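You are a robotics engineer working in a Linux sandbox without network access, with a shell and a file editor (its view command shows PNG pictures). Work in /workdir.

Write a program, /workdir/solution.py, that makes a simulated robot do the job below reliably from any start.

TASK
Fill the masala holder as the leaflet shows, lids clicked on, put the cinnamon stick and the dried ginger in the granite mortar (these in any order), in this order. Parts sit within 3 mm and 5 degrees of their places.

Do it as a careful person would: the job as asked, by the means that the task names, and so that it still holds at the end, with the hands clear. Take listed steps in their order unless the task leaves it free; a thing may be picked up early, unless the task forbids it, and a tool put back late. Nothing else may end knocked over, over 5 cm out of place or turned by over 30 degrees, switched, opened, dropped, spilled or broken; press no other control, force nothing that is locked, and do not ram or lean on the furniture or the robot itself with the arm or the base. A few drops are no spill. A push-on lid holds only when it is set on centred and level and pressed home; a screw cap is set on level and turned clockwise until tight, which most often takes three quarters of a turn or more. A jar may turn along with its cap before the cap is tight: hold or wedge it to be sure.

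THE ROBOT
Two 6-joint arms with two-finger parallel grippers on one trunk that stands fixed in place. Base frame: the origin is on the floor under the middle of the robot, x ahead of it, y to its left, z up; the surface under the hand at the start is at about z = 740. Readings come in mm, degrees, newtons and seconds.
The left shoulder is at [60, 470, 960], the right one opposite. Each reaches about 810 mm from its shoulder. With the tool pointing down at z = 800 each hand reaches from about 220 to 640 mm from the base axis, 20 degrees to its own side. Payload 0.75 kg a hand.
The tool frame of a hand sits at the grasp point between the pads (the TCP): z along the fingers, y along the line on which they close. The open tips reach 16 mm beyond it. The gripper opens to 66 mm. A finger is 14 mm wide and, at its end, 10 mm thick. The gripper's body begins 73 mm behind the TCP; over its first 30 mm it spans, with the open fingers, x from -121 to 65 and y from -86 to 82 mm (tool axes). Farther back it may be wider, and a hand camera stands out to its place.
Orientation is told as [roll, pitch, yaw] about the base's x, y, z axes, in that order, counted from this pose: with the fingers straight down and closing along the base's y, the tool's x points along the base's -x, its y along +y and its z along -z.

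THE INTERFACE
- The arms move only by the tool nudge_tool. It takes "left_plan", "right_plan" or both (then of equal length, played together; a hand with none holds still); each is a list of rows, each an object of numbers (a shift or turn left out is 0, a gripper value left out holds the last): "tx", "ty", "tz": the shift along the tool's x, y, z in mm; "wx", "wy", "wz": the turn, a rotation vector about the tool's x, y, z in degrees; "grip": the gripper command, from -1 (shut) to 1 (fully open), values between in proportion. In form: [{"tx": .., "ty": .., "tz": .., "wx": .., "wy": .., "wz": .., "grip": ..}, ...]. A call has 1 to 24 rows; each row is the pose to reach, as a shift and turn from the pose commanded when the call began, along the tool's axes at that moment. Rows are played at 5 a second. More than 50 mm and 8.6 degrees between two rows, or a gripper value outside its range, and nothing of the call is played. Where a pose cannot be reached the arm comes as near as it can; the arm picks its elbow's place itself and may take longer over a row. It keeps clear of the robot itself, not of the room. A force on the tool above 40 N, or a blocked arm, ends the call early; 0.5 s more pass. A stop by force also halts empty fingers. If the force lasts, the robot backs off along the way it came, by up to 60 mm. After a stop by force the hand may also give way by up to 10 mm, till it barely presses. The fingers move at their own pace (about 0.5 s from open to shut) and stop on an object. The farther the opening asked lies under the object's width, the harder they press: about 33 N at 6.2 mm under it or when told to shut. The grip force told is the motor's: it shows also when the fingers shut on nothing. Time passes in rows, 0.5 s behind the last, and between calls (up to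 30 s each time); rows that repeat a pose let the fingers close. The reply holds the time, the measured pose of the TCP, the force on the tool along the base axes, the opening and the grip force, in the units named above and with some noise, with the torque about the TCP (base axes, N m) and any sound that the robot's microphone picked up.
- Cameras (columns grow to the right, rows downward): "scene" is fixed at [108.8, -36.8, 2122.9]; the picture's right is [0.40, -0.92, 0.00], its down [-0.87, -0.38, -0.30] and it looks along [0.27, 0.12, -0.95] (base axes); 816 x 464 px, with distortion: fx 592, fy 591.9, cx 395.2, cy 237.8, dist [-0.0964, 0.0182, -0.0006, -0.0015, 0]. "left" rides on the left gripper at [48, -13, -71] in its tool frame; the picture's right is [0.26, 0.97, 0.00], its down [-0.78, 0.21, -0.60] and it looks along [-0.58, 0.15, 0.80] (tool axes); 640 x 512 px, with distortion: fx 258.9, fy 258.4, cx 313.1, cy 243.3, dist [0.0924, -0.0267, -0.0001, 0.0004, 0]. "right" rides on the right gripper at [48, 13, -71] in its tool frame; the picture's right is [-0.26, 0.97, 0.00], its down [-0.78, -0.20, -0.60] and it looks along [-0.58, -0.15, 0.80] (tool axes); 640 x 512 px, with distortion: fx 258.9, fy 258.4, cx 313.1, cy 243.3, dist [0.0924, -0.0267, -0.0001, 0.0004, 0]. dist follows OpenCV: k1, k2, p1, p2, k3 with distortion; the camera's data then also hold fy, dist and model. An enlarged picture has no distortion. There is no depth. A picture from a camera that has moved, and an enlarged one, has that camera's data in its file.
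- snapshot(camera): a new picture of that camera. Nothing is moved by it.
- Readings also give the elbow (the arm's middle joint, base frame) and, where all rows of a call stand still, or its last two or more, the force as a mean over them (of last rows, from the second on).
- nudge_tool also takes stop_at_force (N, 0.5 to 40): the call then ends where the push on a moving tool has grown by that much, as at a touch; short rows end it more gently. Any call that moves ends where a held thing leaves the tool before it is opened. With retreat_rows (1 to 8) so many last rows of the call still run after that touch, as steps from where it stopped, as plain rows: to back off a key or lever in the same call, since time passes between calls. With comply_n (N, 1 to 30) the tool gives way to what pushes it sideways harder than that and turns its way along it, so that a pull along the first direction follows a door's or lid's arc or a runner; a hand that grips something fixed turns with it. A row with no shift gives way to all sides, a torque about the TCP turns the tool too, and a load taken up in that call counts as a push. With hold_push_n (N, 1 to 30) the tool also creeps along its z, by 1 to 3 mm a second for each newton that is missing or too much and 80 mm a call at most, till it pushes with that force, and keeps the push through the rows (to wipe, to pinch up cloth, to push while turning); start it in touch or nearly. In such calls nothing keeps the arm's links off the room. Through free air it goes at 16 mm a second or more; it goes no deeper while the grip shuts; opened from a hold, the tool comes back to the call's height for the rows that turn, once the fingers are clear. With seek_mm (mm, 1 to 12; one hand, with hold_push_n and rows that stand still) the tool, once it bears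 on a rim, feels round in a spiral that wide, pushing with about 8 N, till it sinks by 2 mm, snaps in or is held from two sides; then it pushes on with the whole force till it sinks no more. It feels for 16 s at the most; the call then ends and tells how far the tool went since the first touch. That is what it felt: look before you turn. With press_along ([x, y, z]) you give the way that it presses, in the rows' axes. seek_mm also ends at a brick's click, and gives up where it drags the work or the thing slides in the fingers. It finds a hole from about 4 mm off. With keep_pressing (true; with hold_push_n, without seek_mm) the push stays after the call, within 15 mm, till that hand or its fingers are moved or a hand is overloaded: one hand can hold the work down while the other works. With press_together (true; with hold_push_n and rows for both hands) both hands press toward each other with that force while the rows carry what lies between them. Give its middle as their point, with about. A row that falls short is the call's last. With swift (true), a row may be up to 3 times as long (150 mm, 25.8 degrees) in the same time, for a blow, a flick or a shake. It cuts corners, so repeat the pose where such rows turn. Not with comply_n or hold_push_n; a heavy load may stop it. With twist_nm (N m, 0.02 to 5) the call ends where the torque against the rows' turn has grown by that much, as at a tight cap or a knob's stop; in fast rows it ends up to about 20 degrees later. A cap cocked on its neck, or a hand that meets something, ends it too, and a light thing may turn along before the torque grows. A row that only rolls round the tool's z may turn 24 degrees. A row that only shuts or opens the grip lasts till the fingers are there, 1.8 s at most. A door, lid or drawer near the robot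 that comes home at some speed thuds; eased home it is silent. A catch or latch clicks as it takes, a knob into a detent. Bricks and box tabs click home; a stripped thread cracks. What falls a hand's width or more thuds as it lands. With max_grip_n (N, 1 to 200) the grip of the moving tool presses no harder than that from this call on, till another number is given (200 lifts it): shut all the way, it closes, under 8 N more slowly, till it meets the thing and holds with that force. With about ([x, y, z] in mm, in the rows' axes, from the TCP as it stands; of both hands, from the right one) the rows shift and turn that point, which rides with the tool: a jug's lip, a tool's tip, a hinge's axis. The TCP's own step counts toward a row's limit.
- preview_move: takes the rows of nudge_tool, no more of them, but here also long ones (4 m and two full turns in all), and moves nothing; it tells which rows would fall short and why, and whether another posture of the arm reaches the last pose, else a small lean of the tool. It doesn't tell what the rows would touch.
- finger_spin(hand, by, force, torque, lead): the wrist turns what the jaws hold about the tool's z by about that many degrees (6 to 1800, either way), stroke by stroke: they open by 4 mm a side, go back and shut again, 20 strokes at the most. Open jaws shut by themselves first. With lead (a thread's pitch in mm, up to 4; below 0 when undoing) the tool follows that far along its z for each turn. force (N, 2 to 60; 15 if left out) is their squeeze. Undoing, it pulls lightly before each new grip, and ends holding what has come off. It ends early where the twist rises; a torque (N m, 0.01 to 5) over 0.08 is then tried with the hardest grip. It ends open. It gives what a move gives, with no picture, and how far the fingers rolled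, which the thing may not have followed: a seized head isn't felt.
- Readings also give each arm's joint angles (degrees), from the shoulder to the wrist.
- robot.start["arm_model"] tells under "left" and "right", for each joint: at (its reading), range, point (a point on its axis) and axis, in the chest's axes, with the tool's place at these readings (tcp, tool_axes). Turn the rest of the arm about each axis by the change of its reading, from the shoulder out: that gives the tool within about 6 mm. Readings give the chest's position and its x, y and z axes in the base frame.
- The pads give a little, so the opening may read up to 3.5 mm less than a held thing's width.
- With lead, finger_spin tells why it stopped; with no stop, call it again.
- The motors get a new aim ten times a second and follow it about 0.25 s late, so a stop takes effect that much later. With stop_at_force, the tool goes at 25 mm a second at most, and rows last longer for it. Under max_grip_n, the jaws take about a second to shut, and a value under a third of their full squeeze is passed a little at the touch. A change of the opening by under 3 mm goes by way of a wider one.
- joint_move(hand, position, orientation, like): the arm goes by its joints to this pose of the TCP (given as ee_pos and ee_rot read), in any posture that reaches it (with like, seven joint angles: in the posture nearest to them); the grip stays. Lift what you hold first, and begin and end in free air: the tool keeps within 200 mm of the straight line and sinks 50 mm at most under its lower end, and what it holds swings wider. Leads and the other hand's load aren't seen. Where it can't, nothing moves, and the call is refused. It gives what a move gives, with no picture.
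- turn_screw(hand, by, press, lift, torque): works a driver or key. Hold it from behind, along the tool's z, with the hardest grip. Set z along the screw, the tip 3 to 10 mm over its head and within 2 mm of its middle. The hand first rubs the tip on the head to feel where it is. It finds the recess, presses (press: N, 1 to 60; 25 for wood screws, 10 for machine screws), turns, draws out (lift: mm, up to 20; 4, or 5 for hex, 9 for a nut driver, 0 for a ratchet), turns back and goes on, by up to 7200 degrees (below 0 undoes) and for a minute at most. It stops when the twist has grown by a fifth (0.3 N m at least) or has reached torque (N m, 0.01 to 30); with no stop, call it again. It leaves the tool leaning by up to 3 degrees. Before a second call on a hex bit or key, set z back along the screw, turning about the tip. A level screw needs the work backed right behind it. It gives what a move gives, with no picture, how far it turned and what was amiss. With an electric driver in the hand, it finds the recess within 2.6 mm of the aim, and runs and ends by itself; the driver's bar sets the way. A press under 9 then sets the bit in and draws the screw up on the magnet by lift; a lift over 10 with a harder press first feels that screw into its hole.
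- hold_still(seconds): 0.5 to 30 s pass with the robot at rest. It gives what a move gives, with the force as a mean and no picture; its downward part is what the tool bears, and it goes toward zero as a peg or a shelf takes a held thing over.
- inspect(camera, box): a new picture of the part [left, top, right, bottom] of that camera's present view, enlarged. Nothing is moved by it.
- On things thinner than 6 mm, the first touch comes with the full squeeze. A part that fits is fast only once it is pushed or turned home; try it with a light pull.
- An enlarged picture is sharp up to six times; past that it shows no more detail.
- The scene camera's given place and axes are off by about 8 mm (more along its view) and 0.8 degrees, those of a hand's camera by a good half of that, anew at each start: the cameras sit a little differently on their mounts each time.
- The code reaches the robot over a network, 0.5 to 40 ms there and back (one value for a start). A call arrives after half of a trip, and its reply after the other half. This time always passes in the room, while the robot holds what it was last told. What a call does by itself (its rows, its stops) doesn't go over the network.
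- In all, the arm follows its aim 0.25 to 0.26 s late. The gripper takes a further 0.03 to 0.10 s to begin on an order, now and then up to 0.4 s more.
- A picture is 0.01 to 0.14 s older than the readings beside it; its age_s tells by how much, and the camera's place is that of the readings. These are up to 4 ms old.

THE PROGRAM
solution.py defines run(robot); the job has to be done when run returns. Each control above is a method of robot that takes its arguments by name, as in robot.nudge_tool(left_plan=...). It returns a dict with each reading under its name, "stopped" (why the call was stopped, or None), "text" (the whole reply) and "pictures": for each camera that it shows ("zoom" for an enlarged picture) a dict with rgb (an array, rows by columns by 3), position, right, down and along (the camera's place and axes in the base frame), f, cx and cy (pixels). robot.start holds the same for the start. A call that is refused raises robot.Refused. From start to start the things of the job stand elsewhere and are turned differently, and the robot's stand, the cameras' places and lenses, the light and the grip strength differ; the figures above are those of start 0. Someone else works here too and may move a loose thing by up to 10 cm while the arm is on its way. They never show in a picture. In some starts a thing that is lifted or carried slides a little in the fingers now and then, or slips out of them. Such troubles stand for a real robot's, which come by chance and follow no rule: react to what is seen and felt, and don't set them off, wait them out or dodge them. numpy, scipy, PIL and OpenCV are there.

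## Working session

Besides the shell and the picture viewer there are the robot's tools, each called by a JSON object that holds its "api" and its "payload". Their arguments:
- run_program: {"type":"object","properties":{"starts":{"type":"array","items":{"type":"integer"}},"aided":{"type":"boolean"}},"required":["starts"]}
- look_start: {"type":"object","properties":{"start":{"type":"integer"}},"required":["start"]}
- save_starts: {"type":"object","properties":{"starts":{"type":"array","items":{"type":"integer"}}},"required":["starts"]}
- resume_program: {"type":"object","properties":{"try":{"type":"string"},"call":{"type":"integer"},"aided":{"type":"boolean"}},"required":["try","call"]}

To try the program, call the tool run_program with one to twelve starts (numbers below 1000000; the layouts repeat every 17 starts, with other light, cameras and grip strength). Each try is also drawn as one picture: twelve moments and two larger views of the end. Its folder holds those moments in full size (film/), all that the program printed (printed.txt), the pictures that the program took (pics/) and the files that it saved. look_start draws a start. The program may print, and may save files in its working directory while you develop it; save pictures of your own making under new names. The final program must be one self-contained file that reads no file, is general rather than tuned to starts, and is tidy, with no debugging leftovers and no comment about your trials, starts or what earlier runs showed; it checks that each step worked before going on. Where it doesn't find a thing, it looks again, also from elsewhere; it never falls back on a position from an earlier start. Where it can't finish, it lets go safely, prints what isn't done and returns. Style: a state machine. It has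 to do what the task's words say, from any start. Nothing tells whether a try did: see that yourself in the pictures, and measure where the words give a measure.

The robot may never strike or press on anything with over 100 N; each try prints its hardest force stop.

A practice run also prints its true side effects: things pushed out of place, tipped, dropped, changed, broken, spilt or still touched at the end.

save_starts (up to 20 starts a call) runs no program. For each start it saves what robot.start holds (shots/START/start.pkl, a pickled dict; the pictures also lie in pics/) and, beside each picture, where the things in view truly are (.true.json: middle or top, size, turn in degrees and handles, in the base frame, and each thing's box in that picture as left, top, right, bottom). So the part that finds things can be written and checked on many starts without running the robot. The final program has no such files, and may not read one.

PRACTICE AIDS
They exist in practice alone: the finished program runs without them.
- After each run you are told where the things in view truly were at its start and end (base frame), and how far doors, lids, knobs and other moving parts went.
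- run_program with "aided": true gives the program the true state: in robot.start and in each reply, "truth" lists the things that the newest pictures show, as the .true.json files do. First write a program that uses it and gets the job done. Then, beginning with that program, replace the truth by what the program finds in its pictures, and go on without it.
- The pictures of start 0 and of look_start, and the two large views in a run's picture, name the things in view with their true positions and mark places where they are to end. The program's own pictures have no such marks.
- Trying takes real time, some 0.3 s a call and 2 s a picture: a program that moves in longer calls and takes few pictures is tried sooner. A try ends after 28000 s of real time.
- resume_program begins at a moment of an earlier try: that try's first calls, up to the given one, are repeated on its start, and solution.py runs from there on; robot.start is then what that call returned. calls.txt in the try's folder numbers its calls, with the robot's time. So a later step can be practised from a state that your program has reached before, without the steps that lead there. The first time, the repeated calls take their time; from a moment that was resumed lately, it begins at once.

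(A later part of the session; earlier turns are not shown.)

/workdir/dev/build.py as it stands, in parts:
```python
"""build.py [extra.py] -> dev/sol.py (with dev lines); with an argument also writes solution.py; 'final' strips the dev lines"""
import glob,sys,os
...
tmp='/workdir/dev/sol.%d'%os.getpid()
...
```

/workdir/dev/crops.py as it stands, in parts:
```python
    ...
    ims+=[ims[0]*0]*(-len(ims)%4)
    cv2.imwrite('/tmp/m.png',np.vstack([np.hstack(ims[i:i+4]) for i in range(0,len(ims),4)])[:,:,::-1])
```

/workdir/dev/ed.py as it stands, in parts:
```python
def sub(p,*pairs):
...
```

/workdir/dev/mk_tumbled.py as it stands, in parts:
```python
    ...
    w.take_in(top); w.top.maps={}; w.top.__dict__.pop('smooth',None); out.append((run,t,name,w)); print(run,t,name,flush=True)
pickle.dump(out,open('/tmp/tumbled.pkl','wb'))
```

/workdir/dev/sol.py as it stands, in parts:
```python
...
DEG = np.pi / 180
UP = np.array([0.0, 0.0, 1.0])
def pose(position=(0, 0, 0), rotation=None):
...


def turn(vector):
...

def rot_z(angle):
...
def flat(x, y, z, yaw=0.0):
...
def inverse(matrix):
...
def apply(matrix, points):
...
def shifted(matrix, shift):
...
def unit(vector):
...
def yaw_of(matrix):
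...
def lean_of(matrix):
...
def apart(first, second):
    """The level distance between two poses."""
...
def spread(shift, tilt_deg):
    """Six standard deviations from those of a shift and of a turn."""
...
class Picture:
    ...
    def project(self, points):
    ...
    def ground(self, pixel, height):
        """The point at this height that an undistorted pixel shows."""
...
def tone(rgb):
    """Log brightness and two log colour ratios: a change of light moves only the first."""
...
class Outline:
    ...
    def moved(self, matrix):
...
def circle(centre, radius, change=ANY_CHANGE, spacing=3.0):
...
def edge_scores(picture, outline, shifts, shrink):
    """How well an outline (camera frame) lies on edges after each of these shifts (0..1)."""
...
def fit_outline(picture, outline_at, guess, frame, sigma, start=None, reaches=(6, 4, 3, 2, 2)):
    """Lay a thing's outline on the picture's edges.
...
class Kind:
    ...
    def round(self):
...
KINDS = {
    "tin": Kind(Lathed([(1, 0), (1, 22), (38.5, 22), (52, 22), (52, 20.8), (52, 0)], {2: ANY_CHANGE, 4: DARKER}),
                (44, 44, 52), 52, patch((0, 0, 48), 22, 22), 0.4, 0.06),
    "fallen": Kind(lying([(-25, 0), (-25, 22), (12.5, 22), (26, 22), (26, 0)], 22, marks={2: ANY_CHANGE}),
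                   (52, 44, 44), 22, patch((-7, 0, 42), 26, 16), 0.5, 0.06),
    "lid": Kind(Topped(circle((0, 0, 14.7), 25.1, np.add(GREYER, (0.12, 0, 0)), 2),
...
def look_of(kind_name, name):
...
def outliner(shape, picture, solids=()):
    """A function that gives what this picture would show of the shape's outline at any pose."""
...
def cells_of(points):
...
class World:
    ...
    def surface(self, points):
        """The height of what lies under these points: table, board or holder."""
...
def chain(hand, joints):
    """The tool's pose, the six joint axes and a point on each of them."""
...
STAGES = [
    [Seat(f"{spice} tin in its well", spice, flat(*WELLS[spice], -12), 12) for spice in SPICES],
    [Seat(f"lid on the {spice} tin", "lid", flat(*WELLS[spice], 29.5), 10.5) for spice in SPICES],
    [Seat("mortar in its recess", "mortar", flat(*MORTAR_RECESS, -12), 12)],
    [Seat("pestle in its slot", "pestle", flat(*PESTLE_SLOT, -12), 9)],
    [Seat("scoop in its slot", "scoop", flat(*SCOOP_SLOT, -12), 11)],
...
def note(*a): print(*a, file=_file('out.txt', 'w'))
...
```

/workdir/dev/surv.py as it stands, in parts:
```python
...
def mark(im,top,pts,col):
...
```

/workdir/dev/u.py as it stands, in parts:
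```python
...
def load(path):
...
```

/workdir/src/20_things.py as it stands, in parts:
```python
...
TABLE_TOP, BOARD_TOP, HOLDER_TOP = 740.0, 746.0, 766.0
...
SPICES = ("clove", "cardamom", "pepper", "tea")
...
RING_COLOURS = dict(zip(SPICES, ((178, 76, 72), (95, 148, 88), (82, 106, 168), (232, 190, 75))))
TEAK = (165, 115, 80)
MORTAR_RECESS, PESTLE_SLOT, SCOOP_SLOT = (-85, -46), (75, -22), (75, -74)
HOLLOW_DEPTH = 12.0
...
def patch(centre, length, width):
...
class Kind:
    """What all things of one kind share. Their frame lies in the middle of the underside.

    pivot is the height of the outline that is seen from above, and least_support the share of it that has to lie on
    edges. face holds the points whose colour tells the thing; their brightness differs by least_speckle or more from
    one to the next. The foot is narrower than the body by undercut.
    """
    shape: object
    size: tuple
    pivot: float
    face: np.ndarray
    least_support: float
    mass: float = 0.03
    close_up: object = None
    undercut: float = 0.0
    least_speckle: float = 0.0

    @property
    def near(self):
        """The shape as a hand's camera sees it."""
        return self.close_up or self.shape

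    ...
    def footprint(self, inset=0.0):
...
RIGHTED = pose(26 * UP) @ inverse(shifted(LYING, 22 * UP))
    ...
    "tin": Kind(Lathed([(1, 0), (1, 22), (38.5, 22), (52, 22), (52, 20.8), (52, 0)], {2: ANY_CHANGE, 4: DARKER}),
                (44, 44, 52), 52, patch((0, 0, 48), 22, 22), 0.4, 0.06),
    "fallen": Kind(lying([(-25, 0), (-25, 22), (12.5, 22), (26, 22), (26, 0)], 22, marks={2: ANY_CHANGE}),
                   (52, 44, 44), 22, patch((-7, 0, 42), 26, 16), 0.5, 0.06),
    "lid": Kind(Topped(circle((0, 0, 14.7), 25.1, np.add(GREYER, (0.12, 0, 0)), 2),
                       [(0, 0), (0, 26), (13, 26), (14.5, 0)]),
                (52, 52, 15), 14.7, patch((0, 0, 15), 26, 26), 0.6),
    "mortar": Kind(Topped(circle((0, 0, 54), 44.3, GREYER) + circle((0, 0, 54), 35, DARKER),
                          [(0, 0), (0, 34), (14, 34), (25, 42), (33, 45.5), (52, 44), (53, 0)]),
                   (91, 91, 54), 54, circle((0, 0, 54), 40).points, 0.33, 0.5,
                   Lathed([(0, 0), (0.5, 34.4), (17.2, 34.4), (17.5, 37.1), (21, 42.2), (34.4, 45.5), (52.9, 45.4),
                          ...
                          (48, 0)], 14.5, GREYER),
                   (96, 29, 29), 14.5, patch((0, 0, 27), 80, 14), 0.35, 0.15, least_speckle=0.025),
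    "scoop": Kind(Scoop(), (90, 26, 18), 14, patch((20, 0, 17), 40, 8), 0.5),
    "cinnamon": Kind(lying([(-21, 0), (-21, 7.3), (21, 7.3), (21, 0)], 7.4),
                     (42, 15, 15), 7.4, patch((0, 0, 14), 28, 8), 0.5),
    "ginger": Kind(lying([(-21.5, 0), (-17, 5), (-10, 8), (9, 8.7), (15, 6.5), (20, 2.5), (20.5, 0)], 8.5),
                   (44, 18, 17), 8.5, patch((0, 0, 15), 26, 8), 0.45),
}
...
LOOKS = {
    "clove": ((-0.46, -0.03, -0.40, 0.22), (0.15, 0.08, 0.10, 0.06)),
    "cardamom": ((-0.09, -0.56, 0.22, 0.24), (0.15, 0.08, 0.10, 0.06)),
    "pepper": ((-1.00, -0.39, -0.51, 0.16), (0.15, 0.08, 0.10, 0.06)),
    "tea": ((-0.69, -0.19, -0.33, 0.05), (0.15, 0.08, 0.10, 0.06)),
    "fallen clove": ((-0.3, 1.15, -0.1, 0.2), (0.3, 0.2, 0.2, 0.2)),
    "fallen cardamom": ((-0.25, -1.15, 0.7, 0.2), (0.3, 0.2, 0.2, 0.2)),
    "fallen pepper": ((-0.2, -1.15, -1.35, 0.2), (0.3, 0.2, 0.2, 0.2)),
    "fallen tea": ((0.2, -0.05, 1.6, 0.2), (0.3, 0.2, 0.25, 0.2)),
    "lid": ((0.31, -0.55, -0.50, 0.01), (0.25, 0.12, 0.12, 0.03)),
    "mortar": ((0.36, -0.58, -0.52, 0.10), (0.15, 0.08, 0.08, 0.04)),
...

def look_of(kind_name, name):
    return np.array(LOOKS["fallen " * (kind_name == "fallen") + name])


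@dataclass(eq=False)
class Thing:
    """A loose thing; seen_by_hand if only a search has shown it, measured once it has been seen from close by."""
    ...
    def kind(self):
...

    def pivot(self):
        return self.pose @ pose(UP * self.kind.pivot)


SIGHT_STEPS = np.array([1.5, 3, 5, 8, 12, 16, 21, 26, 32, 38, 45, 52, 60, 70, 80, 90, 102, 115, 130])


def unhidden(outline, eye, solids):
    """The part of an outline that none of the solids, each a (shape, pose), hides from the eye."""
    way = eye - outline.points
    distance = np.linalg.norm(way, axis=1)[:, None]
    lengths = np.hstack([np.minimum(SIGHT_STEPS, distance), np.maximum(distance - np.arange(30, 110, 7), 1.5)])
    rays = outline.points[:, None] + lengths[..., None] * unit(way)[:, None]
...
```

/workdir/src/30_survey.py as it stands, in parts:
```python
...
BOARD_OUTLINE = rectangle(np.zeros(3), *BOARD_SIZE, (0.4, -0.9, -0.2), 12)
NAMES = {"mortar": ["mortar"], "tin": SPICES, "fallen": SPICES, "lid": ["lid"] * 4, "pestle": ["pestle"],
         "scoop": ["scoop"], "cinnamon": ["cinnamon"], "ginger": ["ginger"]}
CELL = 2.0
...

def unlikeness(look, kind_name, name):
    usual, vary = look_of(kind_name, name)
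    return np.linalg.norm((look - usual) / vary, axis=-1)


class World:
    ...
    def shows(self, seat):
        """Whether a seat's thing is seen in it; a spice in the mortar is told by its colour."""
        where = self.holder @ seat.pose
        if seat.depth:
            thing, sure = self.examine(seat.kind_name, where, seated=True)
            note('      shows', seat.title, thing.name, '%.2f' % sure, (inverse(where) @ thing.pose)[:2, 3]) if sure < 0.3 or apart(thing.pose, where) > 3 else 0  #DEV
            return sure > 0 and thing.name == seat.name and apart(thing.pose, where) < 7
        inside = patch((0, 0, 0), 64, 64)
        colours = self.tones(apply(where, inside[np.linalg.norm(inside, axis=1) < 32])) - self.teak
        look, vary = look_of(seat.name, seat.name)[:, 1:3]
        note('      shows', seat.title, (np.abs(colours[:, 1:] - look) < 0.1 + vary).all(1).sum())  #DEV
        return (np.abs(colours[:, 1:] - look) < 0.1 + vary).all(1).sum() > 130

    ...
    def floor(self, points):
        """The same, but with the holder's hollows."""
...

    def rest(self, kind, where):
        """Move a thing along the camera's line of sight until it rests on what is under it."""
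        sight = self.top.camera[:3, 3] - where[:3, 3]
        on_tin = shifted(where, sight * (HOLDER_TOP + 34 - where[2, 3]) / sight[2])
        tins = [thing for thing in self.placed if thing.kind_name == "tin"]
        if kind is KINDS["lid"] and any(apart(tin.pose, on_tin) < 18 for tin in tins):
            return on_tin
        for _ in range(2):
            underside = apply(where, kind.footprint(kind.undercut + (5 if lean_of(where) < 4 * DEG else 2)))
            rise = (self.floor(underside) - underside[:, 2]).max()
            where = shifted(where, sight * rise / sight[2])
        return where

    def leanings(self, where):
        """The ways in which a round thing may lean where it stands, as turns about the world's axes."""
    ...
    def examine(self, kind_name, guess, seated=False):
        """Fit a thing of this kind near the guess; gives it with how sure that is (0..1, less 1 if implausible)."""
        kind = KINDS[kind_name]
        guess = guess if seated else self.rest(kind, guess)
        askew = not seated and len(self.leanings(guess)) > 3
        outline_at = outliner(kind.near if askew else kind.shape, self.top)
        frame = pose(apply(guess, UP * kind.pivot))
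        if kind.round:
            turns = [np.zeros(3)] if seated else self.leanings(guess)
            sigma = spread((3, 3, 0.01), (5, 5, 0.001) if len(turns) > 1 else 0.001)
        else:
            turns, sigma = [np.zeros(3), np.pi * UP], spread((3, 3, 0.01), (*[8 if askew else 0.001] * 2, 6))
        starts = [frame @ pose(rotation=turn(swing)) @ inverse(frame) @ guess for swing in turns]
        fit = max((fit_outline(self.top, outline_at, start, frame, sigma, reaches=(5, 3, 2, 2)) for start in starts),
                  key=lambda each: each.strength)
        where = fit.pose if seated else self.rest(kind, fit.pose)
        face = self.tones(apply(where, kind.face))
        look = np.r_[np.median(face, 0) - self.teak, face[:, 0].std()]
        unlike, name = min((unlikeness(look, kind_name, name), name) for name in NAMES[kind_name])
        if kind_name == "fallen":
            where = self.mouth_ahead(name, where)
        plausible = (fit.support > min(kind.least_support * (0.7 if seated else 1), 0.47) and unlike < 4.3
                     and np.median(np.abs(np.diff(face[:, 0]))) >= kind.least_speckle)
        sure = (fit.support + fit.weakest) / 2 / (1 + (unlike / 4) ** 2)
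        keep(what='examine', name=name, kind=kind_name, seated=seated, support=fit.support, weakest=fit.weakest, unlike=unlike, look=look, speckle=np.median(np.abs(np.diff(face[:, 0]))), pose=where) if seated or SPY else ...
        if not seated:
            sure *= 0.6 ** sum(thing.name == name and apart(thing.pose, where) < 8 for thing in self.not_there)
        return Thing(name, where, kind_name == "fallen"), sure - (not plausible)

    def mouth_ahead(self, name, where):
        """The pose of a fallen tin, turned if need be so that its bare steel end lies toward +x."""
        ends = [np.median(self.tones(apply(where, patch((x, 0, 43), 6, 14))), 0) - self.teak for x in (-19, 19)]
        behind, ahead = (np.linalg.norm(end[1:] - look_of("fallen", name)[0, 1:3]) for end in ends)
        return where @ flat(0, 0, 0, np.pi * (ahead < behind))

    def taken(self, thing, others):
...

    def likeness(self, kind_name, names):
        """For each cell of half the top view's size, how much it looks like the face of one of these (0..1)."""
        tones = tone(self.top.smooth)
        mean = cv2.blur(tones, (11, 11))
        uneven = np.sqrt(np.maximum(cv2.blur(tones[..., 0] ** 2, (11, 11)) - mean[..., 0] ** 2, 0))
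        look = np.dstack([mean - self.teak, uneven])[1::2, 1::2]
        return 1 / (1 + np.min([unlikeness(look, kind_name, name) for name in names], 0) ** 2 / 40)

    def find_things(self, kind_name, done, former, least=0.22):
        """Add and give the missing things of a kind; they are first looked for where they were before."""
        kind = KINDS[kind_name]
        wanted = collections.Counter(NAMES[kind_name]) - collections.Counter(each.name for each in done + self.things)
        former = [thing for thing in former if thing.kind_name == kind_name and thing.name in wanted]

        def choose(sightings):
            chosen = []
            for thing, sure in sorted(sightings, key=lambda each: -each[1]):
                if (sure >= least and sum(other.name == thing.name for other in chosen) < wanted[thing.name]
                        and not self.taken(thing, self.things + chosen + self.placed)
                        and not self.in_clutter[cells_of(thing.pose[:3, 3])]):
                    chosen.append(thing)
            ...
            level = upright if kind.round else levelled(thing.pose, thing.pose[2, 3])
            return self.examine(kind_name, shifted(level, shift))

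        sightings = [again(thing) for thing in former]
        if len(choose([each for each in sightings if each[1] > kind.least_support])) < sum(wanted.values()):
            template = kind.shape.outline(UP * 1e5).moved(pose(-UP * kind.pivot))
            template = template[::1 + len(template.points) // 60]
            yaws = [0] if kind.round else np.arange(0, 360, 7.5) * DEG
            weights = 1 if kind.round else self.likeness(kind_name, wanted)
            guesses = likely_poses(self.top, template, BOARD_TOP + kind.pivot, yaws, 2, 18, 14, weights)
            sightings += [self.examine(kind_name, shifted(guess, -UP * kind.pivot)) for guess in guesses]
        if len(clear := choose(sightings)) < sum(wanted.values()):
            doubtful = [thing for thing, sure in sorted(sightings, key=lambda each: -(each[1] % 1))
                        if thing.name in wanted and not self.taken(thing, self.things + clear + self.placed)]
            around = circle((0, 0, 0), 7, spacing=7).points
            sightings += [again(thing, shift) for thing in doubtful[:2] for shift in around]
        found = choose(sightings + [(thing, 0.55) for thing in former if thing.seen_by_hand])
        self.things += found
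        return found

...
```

```bash
cd /workdir; cat > dev/t_tumb0.py <<'E'
from surv import *
import pickle
cases=pickle.load(open('/tmp/tumbled.pkl','rb'))
ims=[]
for run,t,name,w in cases:
    top=w.top
    tones=cv2.blur(tone(top.smooth),(5,5))-w.teak
    usual,vary=look_of('fallen',name)
    d=np.linalg.norm((tones[...,1:]-usual[1:3])/vary[1:3],axis=-1)
    m=(d<2.6)&(top.rgb.any(-1))
    m=ndimage.binary_opening(m,iterations=3)
    lab,n=ndimage.label(m)
    out=[]
    for i in range(1,n+1):
        r,c=np.nonzero(lab==i)
        p=top.ground((c.mean(),r.mean()),780)
        if w.in_clutter[cells_of(p)]: continue
        out.append((len(r),p[:2].round(0),(c.mean(),r.mean())))
    out.sort(key=lambda e:-e[0])
    print(run,t,name,[(a,b.tolist()) for a,b,_ in out[:5]])
    if out:
        c=np.array(out[0][2]).astype(int)
        im=top.rgb.copy()
        e=m^ndimage.binary_erosion(m); im[e]=(255,0,255)
        im=np.pad(im,((100,100),(100,100),(0,0)))[c[1]:c[1]+200,c[0]:c[0]+200].copy(); cv2.putText(im,'%s %d %s'%(run,t,name),(3,14),0,.4,(0,0,255),1); ims.append(im)
ims+=[ims[0]*0]*(-len(ims)%6)
cv2.imwrite('/tmp/m.png',np.vstack([np.hstack(ims[i:i+6]) for i in range(0,len(ims),6)])[:,:,::-1])
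E
./py dev/t_tumb0.py
```

```text
029_1005 220 tea [(1964, [657.0, -309.0]), (1108, [647.0, 262.0]), (492, [639.0, 238.0]), (82, [665.0, 231.0])]
029_1016 157 tea [(1251, [667.0, 2.0]), (748, [636.0, -3.0]), (409, [648.0, 1.0])]
030_1004 479 tea [(1566, [318.0, 39.0]), (792, [319.0, 11.0])]
030_1016 425 clove [(1772, [593.0, 202.0]), (562, [575.0, 178.0]), (91, [599.0, 169.0])]
030_1003 422 clove [(2383, [560.0, 195.0]), (67, [561.0, 167.0])]
030_1011 173 tea [(783, [598.0, -5.0])]
030_1018 227 cardamom [(1351, [592.0, 107.0])]
030_1013 267 tea [(1592, [556.0, 130.0])]
030_1013 645 cardamom [(1311, [395.0, 235.0]), (232, [379.0, 225.0]), (129, [369.0, 219.0])]
030_1013 1300 tea []
030_1011 432 pepper [(1376, [771.0, 476.0]), (1098, [780.0, 405.0]), (872, [819.0, 354.0]), (867, [794.0, 384.0]), (724, [758.0, 524.0])]
027_56 13.0 pepper [(6850, [565.0, 223.0]), (25, [494.0, -8.0])]
028_22 367.3 pepper [(2647, [758.0, 566.0]), (1839, [781.0, 480.0]), (1528, [661.0, 306.0]), (1293, [766.0, 508.0]), (1209, [743.0, 632.0])]
028_22 583.0 clove [(1206, [321.0, 282.0]), (1201, [310.0, 261.0])]
028_24 361.4 tea [(4179, [666.0, -326.0]), (1134, [700.0, -434.0]), (1025, [699.0, -469.0])]
028_24 412.3 tea [(3310, [305.0, 117.0]), (1137, [699.0, -434.0]), (1033, [699.0, -469.0])]
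028_37 312.4 tea [(2434, [507.0, 242.0]), (1608, [721.0, -311.0]), (1089, [720.0, -346.0])]
030_1003 492.8 clove [(1208, [603.0, 190.0]), (1056, [575.0, 187.0]), (121, [586.0, 160.0])]
030_1003 544.6 clove [(1291, [337.0, 12.0]), (731, [312.0, 7.0]), (104, [323.0, -17.0])]
030_1003 604.4 clove []
030_1013 1009.8 cardamom [(195, [453.0, 47.0]), (53, [479.0, 50.0])]
030_1016 735.3 clove [(1271, [333.0, -40.0]), (282, [302.0, -42.0]), (159, [313.0, -37.0]), (86, [600.0, 207.0]), (32, [599.0, 168.0])]
```

View /tmp/m.png

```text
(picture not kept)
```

```bash
cd /workdir
cat > dev/t_tumb1.py <<'E'
from surv import *
import pickle,time,sys
cases=pickle.load(open('/tmp/tumbled.pkl','rb'))
TIN=KINDS['tin']
def band_map(w,name):
    usual,vary=look_of('fallen',name)[:,1:3]
    tones=cv2.blur(tone(w.top.smooth)[...,1:],(5,5))-w.teak[1:]
    return np.linalg.norm((tones-usual)/vary,axis=-1)<2.6
ANG=np.arange(24)*np.pi/12
def side(heights): return np.array([(22*np.cos(a),22*np.sin(a),h) for a in ANG for h in heights])
BAND,STEEL=side((5,12,19,26,33)),side((43,48))
def agreement(w,where,band):
    eye=apply(inverse(where),w.top.camera[:3,3]); out=[]
    for pts in (BAND,STEEL):
        facing=(unit(pts*[1,1,0])*unit(eye-pts)).sum(1)>0.25
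        px=np.round(w.top.project(apply(where,pts[facing]))).astype(int)
        px=np.clip(px,0,np.array(band.shape[::-1])-1)
        out.append(band[px[:,1],px[:,0]].mean() if facing.any() else 0)
    return out
def tumbled(w,name):
    top=w.top
    band=band_map(w,name)
    m=ndimage.binary_closing(ndimage.binary_opening(band,iterations=3),iterations=5)
    lab,n=ndimage.label(m); res=[]
    sizes=ndimage.sum(m,lab,range(1,n+1)); cents=ndimage.center_of_mass(m,lab,range(1,n+1))
    for size,(r,c) in zip(sizes,cents):
        p=top.ground((c,r),780)
        if not 500<size<6000 or w.in_clutter[cells_of(p)]: continue
        p=top.ground((c,r),w.surface(p)+25)
        guess=pose(p-20*UP); frame=pose(p)
        outline_at=outliner(TIN.shape,top)
        shifts=np.arange(-18,18.1,1.5)
        best=[]
        cands=[]
        for lean in range(15,91,15):
            for az in np.arange(0,360,15 if lean>30 else 30)*DEG:
                sw=rot_z(az)[:,0]*lean*DEG
                where=frame@pose(rotation=turn(sw))@inverse(frame)@guess
                o=outline_at(where).moved(inverse(top.camera)); o=o[::1+len(o.points)//110]
                S=np.array(list(itertools.product(shifts,shifts,[0])))
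                sc=edge_scores(top,o,S@inverse(top.camera)[:3,:3].T,2)
                k=sc.argmax(); wh=shifted(where,S[k]); b,s=agreement(w,wh,band)
                cands.append((sc[k]*(0.3+b)*(1-s),wh))
        cands.sort(key=lambda e:-e[0])
        for sc,wh in cands[:4]:
            fit=fit_outline(top,outline_at,wh,pose(apply(wh,26*UP)),spread((3,3,0.01),8),reaches=(4,3,2,2,2))
            b,s=agreement(w,fit.pose,band)
            best.append(((fit.support+fit.weakest)/2*min(b/0.6,1)*(1-s),fit,b,s))
        res.append(max(best,key=lambda e:e[0]))
    return sorted(res,key=lambda e:-e[0])
ims=[]
for run,t,name,w in cases:
    t0=time.time(); res=tumbled(w,name)
    print(run,t,name,'%.1fs'%(time.time()-t0),' | '.join('%.2f (%.0f,%.0f) lean %.0f sup %.2f/%.2f b %.2f s %.2f'%(s,*f.pose[:2,3],lean_of(f.pose)/DEG,f.support,f.weakest,b,st) for s,f,b,st in res[:2]),flush=True)
    if res:
        f=res[0][1]; c=w.top.project(apply(f.pose,26*UP)).astype(int); im=w.top.rgb.copy()
        mark(im,w.top,outliner(TIN.shape,w.top)(f.pose).points,(255,0,255))
        im=np.pad(im,((80,80),(80,80),(0,0)))[c[1]:c[1]+160,c[0]:c[0]+160].copy(); cv2.putText(im,'%s %d %.2f'%(run,t,res[0][0]),(3,14),0,.4,(0,0,255),1); ims.append(im)
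    w.top.maps={}; w.top.__dict__.pop('smooth',None)
ims+=[ims[0]*0]*(-len(ims)%7)
cv2.imwrite('/tmp/m.png',np.vstack([np.hstack(ims[i:i+7]) for i in range(0,len(ims),7)])[:,:,::-1])
E
./py dev/t_tumb1.py
```

```text
029_1005 220 tea 2.5s 0.61 (651,249) lean 40 sup 0.71/0.65 b 0.53 s 0.00
029_1016 157 tea 3.9s 0.62 (653,18) lean 89 sup 0.63/0.61 b 0.66 s 0.00 | 0.59 (656,19) lean 88 sup 0.60/0.58 b 0.66 s 0.00
030_1004 479 tea 4.1s 0.63 (337,26) lean 86 sup 0.63/0.62 b 0.62 s 0.00 | 0.58 (337,26) lean 86 sup 0.63/0.60 b 0.56 s 0.00
030_1016 425 clove 3.6s 0.78 (576,193) lean 60 sup 0.79/0.77 b 0.70 s 0.00 | 0.59 (571,189) lean 95 sup 0.76/0.71 b 0.48 s 0.00
030_1003 422 clove 2.4s 0.70 (550,197) lean 60 sup 0.71/0.69 b 0.71 s 0.00
030_1011 173 tea 1.9s 0.84 (587,-4) lean 30 sup 0.87/0.80 b 1.00 s 0.00
030_1018 227 cardamom 2.2s 0.74 (606,111) lean 24 sup 0.80/0.80 b 0.56 s 0.00
030_1013 267 tea 2.1s 0.57 (566,129) lean 27 sup 0.58/0.56 b 0.85 s 0.00
030_1013 645 cardamom 2.6s 0.62 (388,214) lean 91 sup 0.64/0.61 b 0.62 s 0.00
030_1013 1300 tea 0.5s 
030_1011 432 pepper 8.8s 0.33 (813,351) lean 59 sup 0.47/0.43 b 0.56 s 0.20 | 0.25 (806,479) lean 45 sup 0.42/0.31 b 0.72 s 0.31
027_56 13.0 pepper 0.6s 
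028_22 367.3 pepper 2.4s 0.87 (650,287) lean 92 sup 0.89/0.85 b 0.66 s 0.00
028_22 583.0 clove 4.5s 0.63 (300,282) lean 90 sup 0.71/0.55 b 0.68 s 0.00 | 0.63 (300,282) lean 90 sup 0.71/0.54 b 0.68 s 0.00
028_24 361.4 tea 2.7s 0.84 (653,-325) lean 88 sup 0.88/0.81 b 0.87 s 0.00
028_24 412.3 tea 2.6s 0.65 (294,100) lean 89 sup 0.68/0.63 b 0.90 s 0.00
028_37 312.4 tea 2.1s 0.68 (491,250) lean 88 sup 0.73/0.62 b 0.70 s 0.00
030_1003 492.8 clove 2.2s 0.83 (577,200) lean 91 sup 0.88/0.84 b 0.58 s 0.00
030_1003 544.6 clove 2.4s 0.64 (315,22) lean 91 sup 0.69/0.60 b 0.60 s 0.00
030_1003 604.4 clove 0.5s 
030_1013 1009.8 cardamom 0.5s 
030_1016 735.3 clove 2.2s 0.69 (316,-27) lean 89 sup 0.70/0.67 b 0.62 s 0.00
```

View /tmp/m.png

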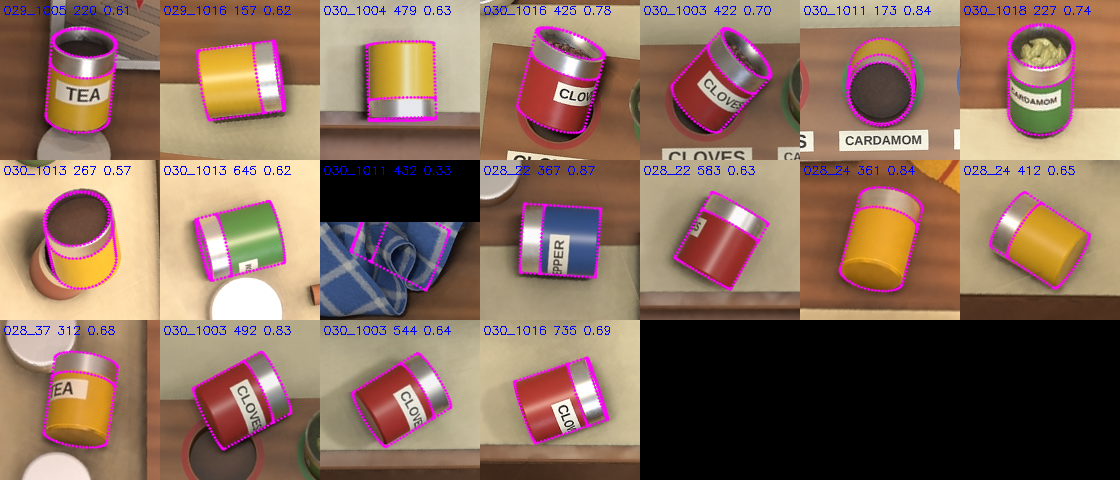

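```bash
cd /workdir; cp -r src /tmp/src_before_tumbled; cat > /tmp/e1.py <<'E'
from ed import sub
sub('20_things.py',
('''TEAK = (165, 115, 80)
''','''TEAK = (165, 115, 80)
'''),
('''    pivot: float
    face: np.ndarray
    least_support: float
    mass: float = 0.03
''','''    pivot: float
    least_support: float
    face: np.ndarray = None
    mass: float = 0.03
'''),
('(44, 44, 52), 52, patch((0, 0, 48), 22, 22), 0.4, 0.06)','(44, 44, 52), 52, 0.4, patch((0, 0, 48), 22, 22), 0.06)'),
('(52, 44, 44), 22, patch((-7, 0, 42), 26, 16), 0.5, 0.06)','(52, 44, 44), 22, 0.5, mass=0.06)'),
('(52, 52, 15), 14.7, patch((0, 0, 15), 26, 26), 0.6)','(52, 52, 15), 14.7, 0.6, patch((0, 0, 15), 26, 26))'),
('(91, 91, 54), 54, circle((0, 0, 54), 40).points, 0.33, 0.5,','(91, 91, 54), 54, 0.33, circle((0, 0, 54), 40).points, 0.5,'),
('(96, 29, 29), 14.5, patch((0, 0, 27), 80, 14), 0.35, 0.15,','(96, 29, 29), 14.5, 0.35, patch((0, 0, 27), 80, 14), 0.15,'),
('(90, 26, 18), 14, patch((20, 0, 17), 40, 8), 0.5)','(90, 26, 18), 14, 0.5, patch((20, 0, 17), 40, 8))'),
('(42, 15, 15), 7.4, patch((0, 0, 14), 28, 8), 0.5)','(42, 15, 15), 7.4, 0.5, patch((0, 0, 14), 28, 8))'),
('(44, 18, 17), 8.5, patch((0, 0, 15), 26, 8), 0.45)','(44, 18, 17), 8.5, 0.45, patch((0, 0, 15), 26, 8))'),
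('''    "fallen clove": ((-0.3, 1.15, -0.1, 0.2), (0.3, 0.2, 0.2, 0.2)),
    "fallen cardamom": ((-0.25, -1.15, 0.7, 0.2), (0.3, 0.2, 0.2, 0.2)),
    "fallen pepper": ((-0.2, -1.15, -1.35, 0.2), (0.3, 0.2, 0.2, 0.2)),
    "fallen tea": ((0.2, -0.05, 1.6, 0.2), (0.3, 0.2, 0.25, 0.2)),
''',''),
('''}


def look_of(kind_name, name):
    return np.array(LOOKS["fallen " * (kind_name == "fallen") + name])
''','''}

# A tin's side has a coloured band, with these two colour tones, and bare steel above it.
BAND_TONES = dict(zip(SPICES, ((1.15, -0.1), (-1.15, 0.7), (-1.15, -1.35), (-0.05, 1.6))))
TIN_BAND, TIN_STEEL, TIN_CORE = (np.vstack([circle((0, 0, z), radius, spacing=6).points for z in heights])
                                 for radius, heights in ((22, range(5, 34, 7)), (22, (43, 48)), (20, range(2, 51, 6))))
'''),
('''    def pivot(self):
        return self.pose @ pose(UP * self.kind.pivot)
''','''    def pivot(self):
        return self.pose @ pose(UP * self.kind.pivot)


def tin_at(name, where):
    """A tin at any lean; it counts as fallen once it is nearer to lying than to standing."""
    if lean_of(where) < 45 * DEG:
        return Thing(name, where)
    axis = where[:3, 2]
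    level = unit(np.cross(UP, axis))
    return Thing(name, pose(where[:3, 3], np.c_[np.cross(level, axis), level, axis]) @ RIGHTED, fallen=True)
'''))
sub('30_survey.py',
('''NAMES = {"mortar": ["mortar"], "tin": SPICES, "fallen": SPICES, "lid": ["lid"] * 4, "pestle": ["pestle"],
         "scoop": ["scoop"], "cinnamon": ["cinnamon"], "ginger": ["ginger"]}''',
'''NAMES = {"mortar": ["mortar"], "tin": SPICES, "lid": ["lid"] * 4, "pestle": ["pestle"], "scoop": ["scoop"],
         "cinnamon": ["cinnamon"], "ginger": ["ginger"]}'''),
('''def unlikeness(look, kind_name, name):
    usual, vary = look_of(kind_name, name)
    return np.linalg.norm((look - usual) / vary, axis=-1)
''','''def unlikeness(look, name):
    usual, vary = LOOKS[name]
    return np.linalg.norm((look - usual) / vary, axis=-1)


def fit_tumbled(top, banded, middle):
    """The pose of a tin of any lean about this point, and how sure it is; banded tells where its colour shows."""
    outline_at, to_camera = outliner(KINDS["tin"].shape, top), inverse(top.camera)
    shifts = np.array(list(itertools.product(*[np.arange(-18, 18.1, 1.5)] * 2, [0])))

    def agreement(where):
        eye, shares = apply(inverse(where), top.camera[:3, 3]), []
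        for points in TIN_BAND, TIN_STEEL:
            facing = points[(unit(points * [1, 1, 0]) * unit(eye - points)).sum(1) > 0.25]
            found = ndimage.map_coordinates(banded, top.project(apply(where, facing)).T[::-1], order=0)
            shares.append(found.sum() / max(len(found), 1))
        return min(shares[0] / 0.6, 1) * (1 - shares[1])

    starts, fits = [], []
    for lean, azimuth in itertools.product(np.arange(15, 106, 15) * DEG, np.arange(0, 360, 15) * DEG):
        where = pose(middle, turn(rot_z(azimuth)[:, 0] * lean)) @ pose(-20 * UP)
        scores = edge_scores(top, outline_at(where).moved(to_camera), shifts @ to_camera[:3, :3].T, 2)
        where = shifted(where, shifts[scores.argmax()])
        starts.append((where, scores.max() * (0.3 + agreement(where))))
    for where, _ in sorted(starts, key=lambda each: -each[1])[:4]:
        frame = pose(apply(where, 26 * UP))
        fit = fit_outline(top, outline_at, where, frame, spread((3, 3, 0.01), 8), reaches=(4, 3, 2, 2, 2))
        fits.append((fit.pose, (fit.support + fit.weakest) / 2 * agreement(fit.pose)))
    return max(fits, key=lambda each: each[1])
'''),
('look, vary = look_of(seat.name, seat.name)[:, 1:3]','look, vary = np.array(LOOKS[seat.name])[:, 1:3]'),
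('''    def rest(self, kind, where):
        """Move a thing along the camera's line of sight until it rests on what is under it."""
        sight = self.top.camera[:3, 3] - where[:3, 3]
''','''    def settled(self, where, underside):
        """Move a thing along the camera's line of sight until these points of it rest on what is under them."""
        sight = self.top.camera[:3, 3] - where[:3, 3]
        for _ in range(2):
            points = apply(where, underside)
            where = shifted(where, sight * (self.floor(points) - points[:, 2]).max() / sight[2])
        return where

    def rest(self, kind, where):
        """The same for a thing that is about level; a lid may rest on a tin."""
        sight = self.top.camera[:3, 3] - where[:3, 3]
'''),
('''        for _ in range(2):
            underside = apply(where, kind.footprint(kind.undercut + (5 if lean_of(where) < 4 * DEG else 2)))
            rise = (self.floor(underside) - underside[:, 2]).max()
            where = shifted(where, sight * rise / sight[2])
        return where

    def leanings''','''        return self.settled(where, kind.footprint(kind.undercut + (5 if lean_of(where) < 4 * DEG else 2)))

    def leanings'''),
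('''        unlike, name = min((unlikeness(look, kind_name, name), name) for name in NAMES[kind_name])
        if kind_name == "fallen":
            where = self.mouth_ahead(name, where)
''','''        unlike, name = min((unlikeness(look, name), name) for name in NAMES[kind_name])
'''),
('''        if not seated:
            sure *= 0.6 ** sum(thing.name == name and apart(thing.pose, where) < 8 for thing in self.not_there)
        return Thing(name, where, kind_name == "fallen"), sure - (not plausible)

    def mouth_ahead(self, name, where):
        """The pose of a fallen tin, turned if need be so that its bare steel end lies toward +x."""
        ends = [np.median(self.tones(apply(where, patch((x, 0, 43), 6, 14))), 0) - self.teak for x in (-19, 19)]
        behind, ahead = (np.linalg.norm(end[1:] - look_of("fallen", name)[0, 1:3]) for end in ends)
        return where @ flat(0, 0, 0, np.pi * (ahead < behind))
''','''        thing = Thing(name, where)
        return thing, sure * (1 if seated else self.trust(thing)) - (not plausible)

    def trust(self, thing):
        """A sighting counts for less each time that it has come to nothing."""
        return 0.6 ** sum(other.name == thing.name and apart(other.pose, thing.pose) < 8 for other in self.not_there)

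    def tumbled(self, name):
        """Sightings of a tin that leans or lies in any way; it is looked for where the colour of its band shows."""
        colours = cv2.blur(tone(self.top.smooth)[..., 1:], (5, 5)) - self.teak[1:]
        banded = np.linalg.norm(colours - BAND_TONES[name], axis=-1) < 0.55
        blobs = ndimage.binary_closing(ndimage.binary_opening(banded, iterations=3), iterations=5)
        _, _, statistics, centres = cv2.connectedComponentsWithStats(blobs.astype(np.uint8))
        for area, centre in zip(statistics[:, cv2.CC_STAT_AREA], centres):
            middle = self.top.ground(centre, self.surface(self.top.ground(centre, HOLDER_TOP)) + 25)
            if 500 < area < 6000 and not self.in_clutter[cells_of(middle)]:
                where, sure = fit_tumbled(self.top, banded, middle)
                thing = tin_at(name, shifted(self.settled(where, TIN_CORE), 2 * UP))
                note('      tumbled', name, thing.pose[:3, 3], 'lean %.0f sure %.2f' % (lean_of(where) / DEG, sure)) if sure > 0.35 else 0  #DEV
                if sure > 0.45:
                    yield thing, sure * self.trust(thing)
'''),
('''    def likeness(self, kind_name, names):''','''    def likeness(self, names):'''),
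('[unlikeness(look, kind_name, name) for name in names]','[unlikeness(look, name) for name in names]'),
('self.likeness(kind_name, wanted)','self.likeness(wanted)'),
('former = [thing for thing in former if thing.kind_name == kind_name and thing.name in wanted]','former = [thing for thing in former if thing.name in wanted]'),
('''        if len(clear := choose(sightings)) < sum(wanted.values()):
''','''        if kind_name == "tin":
            standing = {thing.name for thing in choose([each for each in sightings if each[1] > 0.5])}
            sightings += itertools.chain(*map(self.tumbled, sorted(set(wanted) - standing)))
        if len(clear := choose(sightings)) < sum(wanted.values()):
'''))
E
./py /tmp/e1.py; grep -n "look_of\|mouth_ahead" src/*.py
cat > dev/t_tumb2.py <<'E'
from surv import *
import pickle,time,sys,sol
cases=pickle.load(open('/tmp/tumbled.pkl','rb'))
sol.note=lambda *a:None
for run,t,name,w in cases:
    t0=time.time(); w.things=[]; w.placed=[]
    done=[s for s in STAGES[0] if s.name!=name]
    f=w.find_things('tin',done,[])
    print(run,t,name,'%.1fs'%(time.time()-t0),[(th.fallen,th.pose[:3,3].round(0).tolist(),round(lean_of(th.pose)/DEG),round(yaw_of(th.pose)/DEG), 'low %.0f'%apply(th.pose@inverse(RIGHTED) if th.fallen else th.pose,np.vstack([circle((0,0,z),22).points for z in (0,52)]))[:,2].min()) for th in f],flush=True)
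    w.top.maps={}; w.top.__dict__.pop('smooth',None)
E
./py dev/t_tumb2.py
```

```text
029_1005 220 tea 5.9s [(False, [651.0, 249.0, 753.0], 39, -3, 'low 739')]
029_1016 157 tea 9.0s [(True, [656.0, -3.0, 750.0], 9, -79, 'low 746')]
030_1004 479 tea 10.0s [(True, [310.0, 25.0, 748.0], 4, -179, 'low 746')]
030_1016 425 clove 8.5s [(True, [609.0, 180.0, 766.0], 30, -29, 'low 753')]
030_1003 422 clove 5.2s [(True, [575.0, 172.0, 766.0], 30, -50, 'low 753')]
030_1011 173 tea 1.8s [(False, [589.0, -3.0, 764.0], 30, -1, 'low 753')]
030_1018 227 cardamom 1.7s [(False, [613.0, 110.0, 746.0], 15, 0, 'low 741')]
030_1013 267 tea 4.3s [(False, [566.0, 127.0, 756.0], 28, -1, 'low 745')]
030_1013 645 cardamom 7.8s [(True, [382.0, 239.0, 746.0], 1, 104, 'low 746')]
030_1013 1300 tea 2.0s []
030_1011 432 pepper 6.5s []
027_56 13.0 pepper 2.6s []
028_22 367.3 pepper 4.9s [(True, [653.0, 312.0, 747.0], 3, 86, 'low 746')]
028_22 583.0 clove 8.4s [(True, [323.0, 269.0, 746.0], 0, -30, 'low 746')]
028_24 361.4 tea 4.2s [(True, [681.0, -333.0, 741.0], 2, -15, 'low 740')]
028_24 412.3 tea 5.3s [(True, [308.0, 123.0, 746.0], 0, 60, 'low 746')]
028_37 312.4 tea 9.9s [(True, [514.0, 245.0, 748.0], 5, -7, 'low 746')]
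030_1003 492.8 clove 6.9s [(True, [590.0, 177.0, 766.0], 1, -62, 'low 766')]
030_1003 544.6 clove 6.2s [(True, [329.0, -1.0, 746.0], 1, -59, 'low 746')]
030_1003 604.4 clove 1.5s [(False, [392.0, -150.0, 746.0], 0, 0, 'low 746')]
030_1013 1009.8 cardamom 1.5s [(False, [462.0, 37.0, 766.0], 5, 0, 'low 764')]
030_1016 735.3 clove 6.4s [(True, [325.0, -51.0, 746.0], 1, -72, 'low 746')]
```

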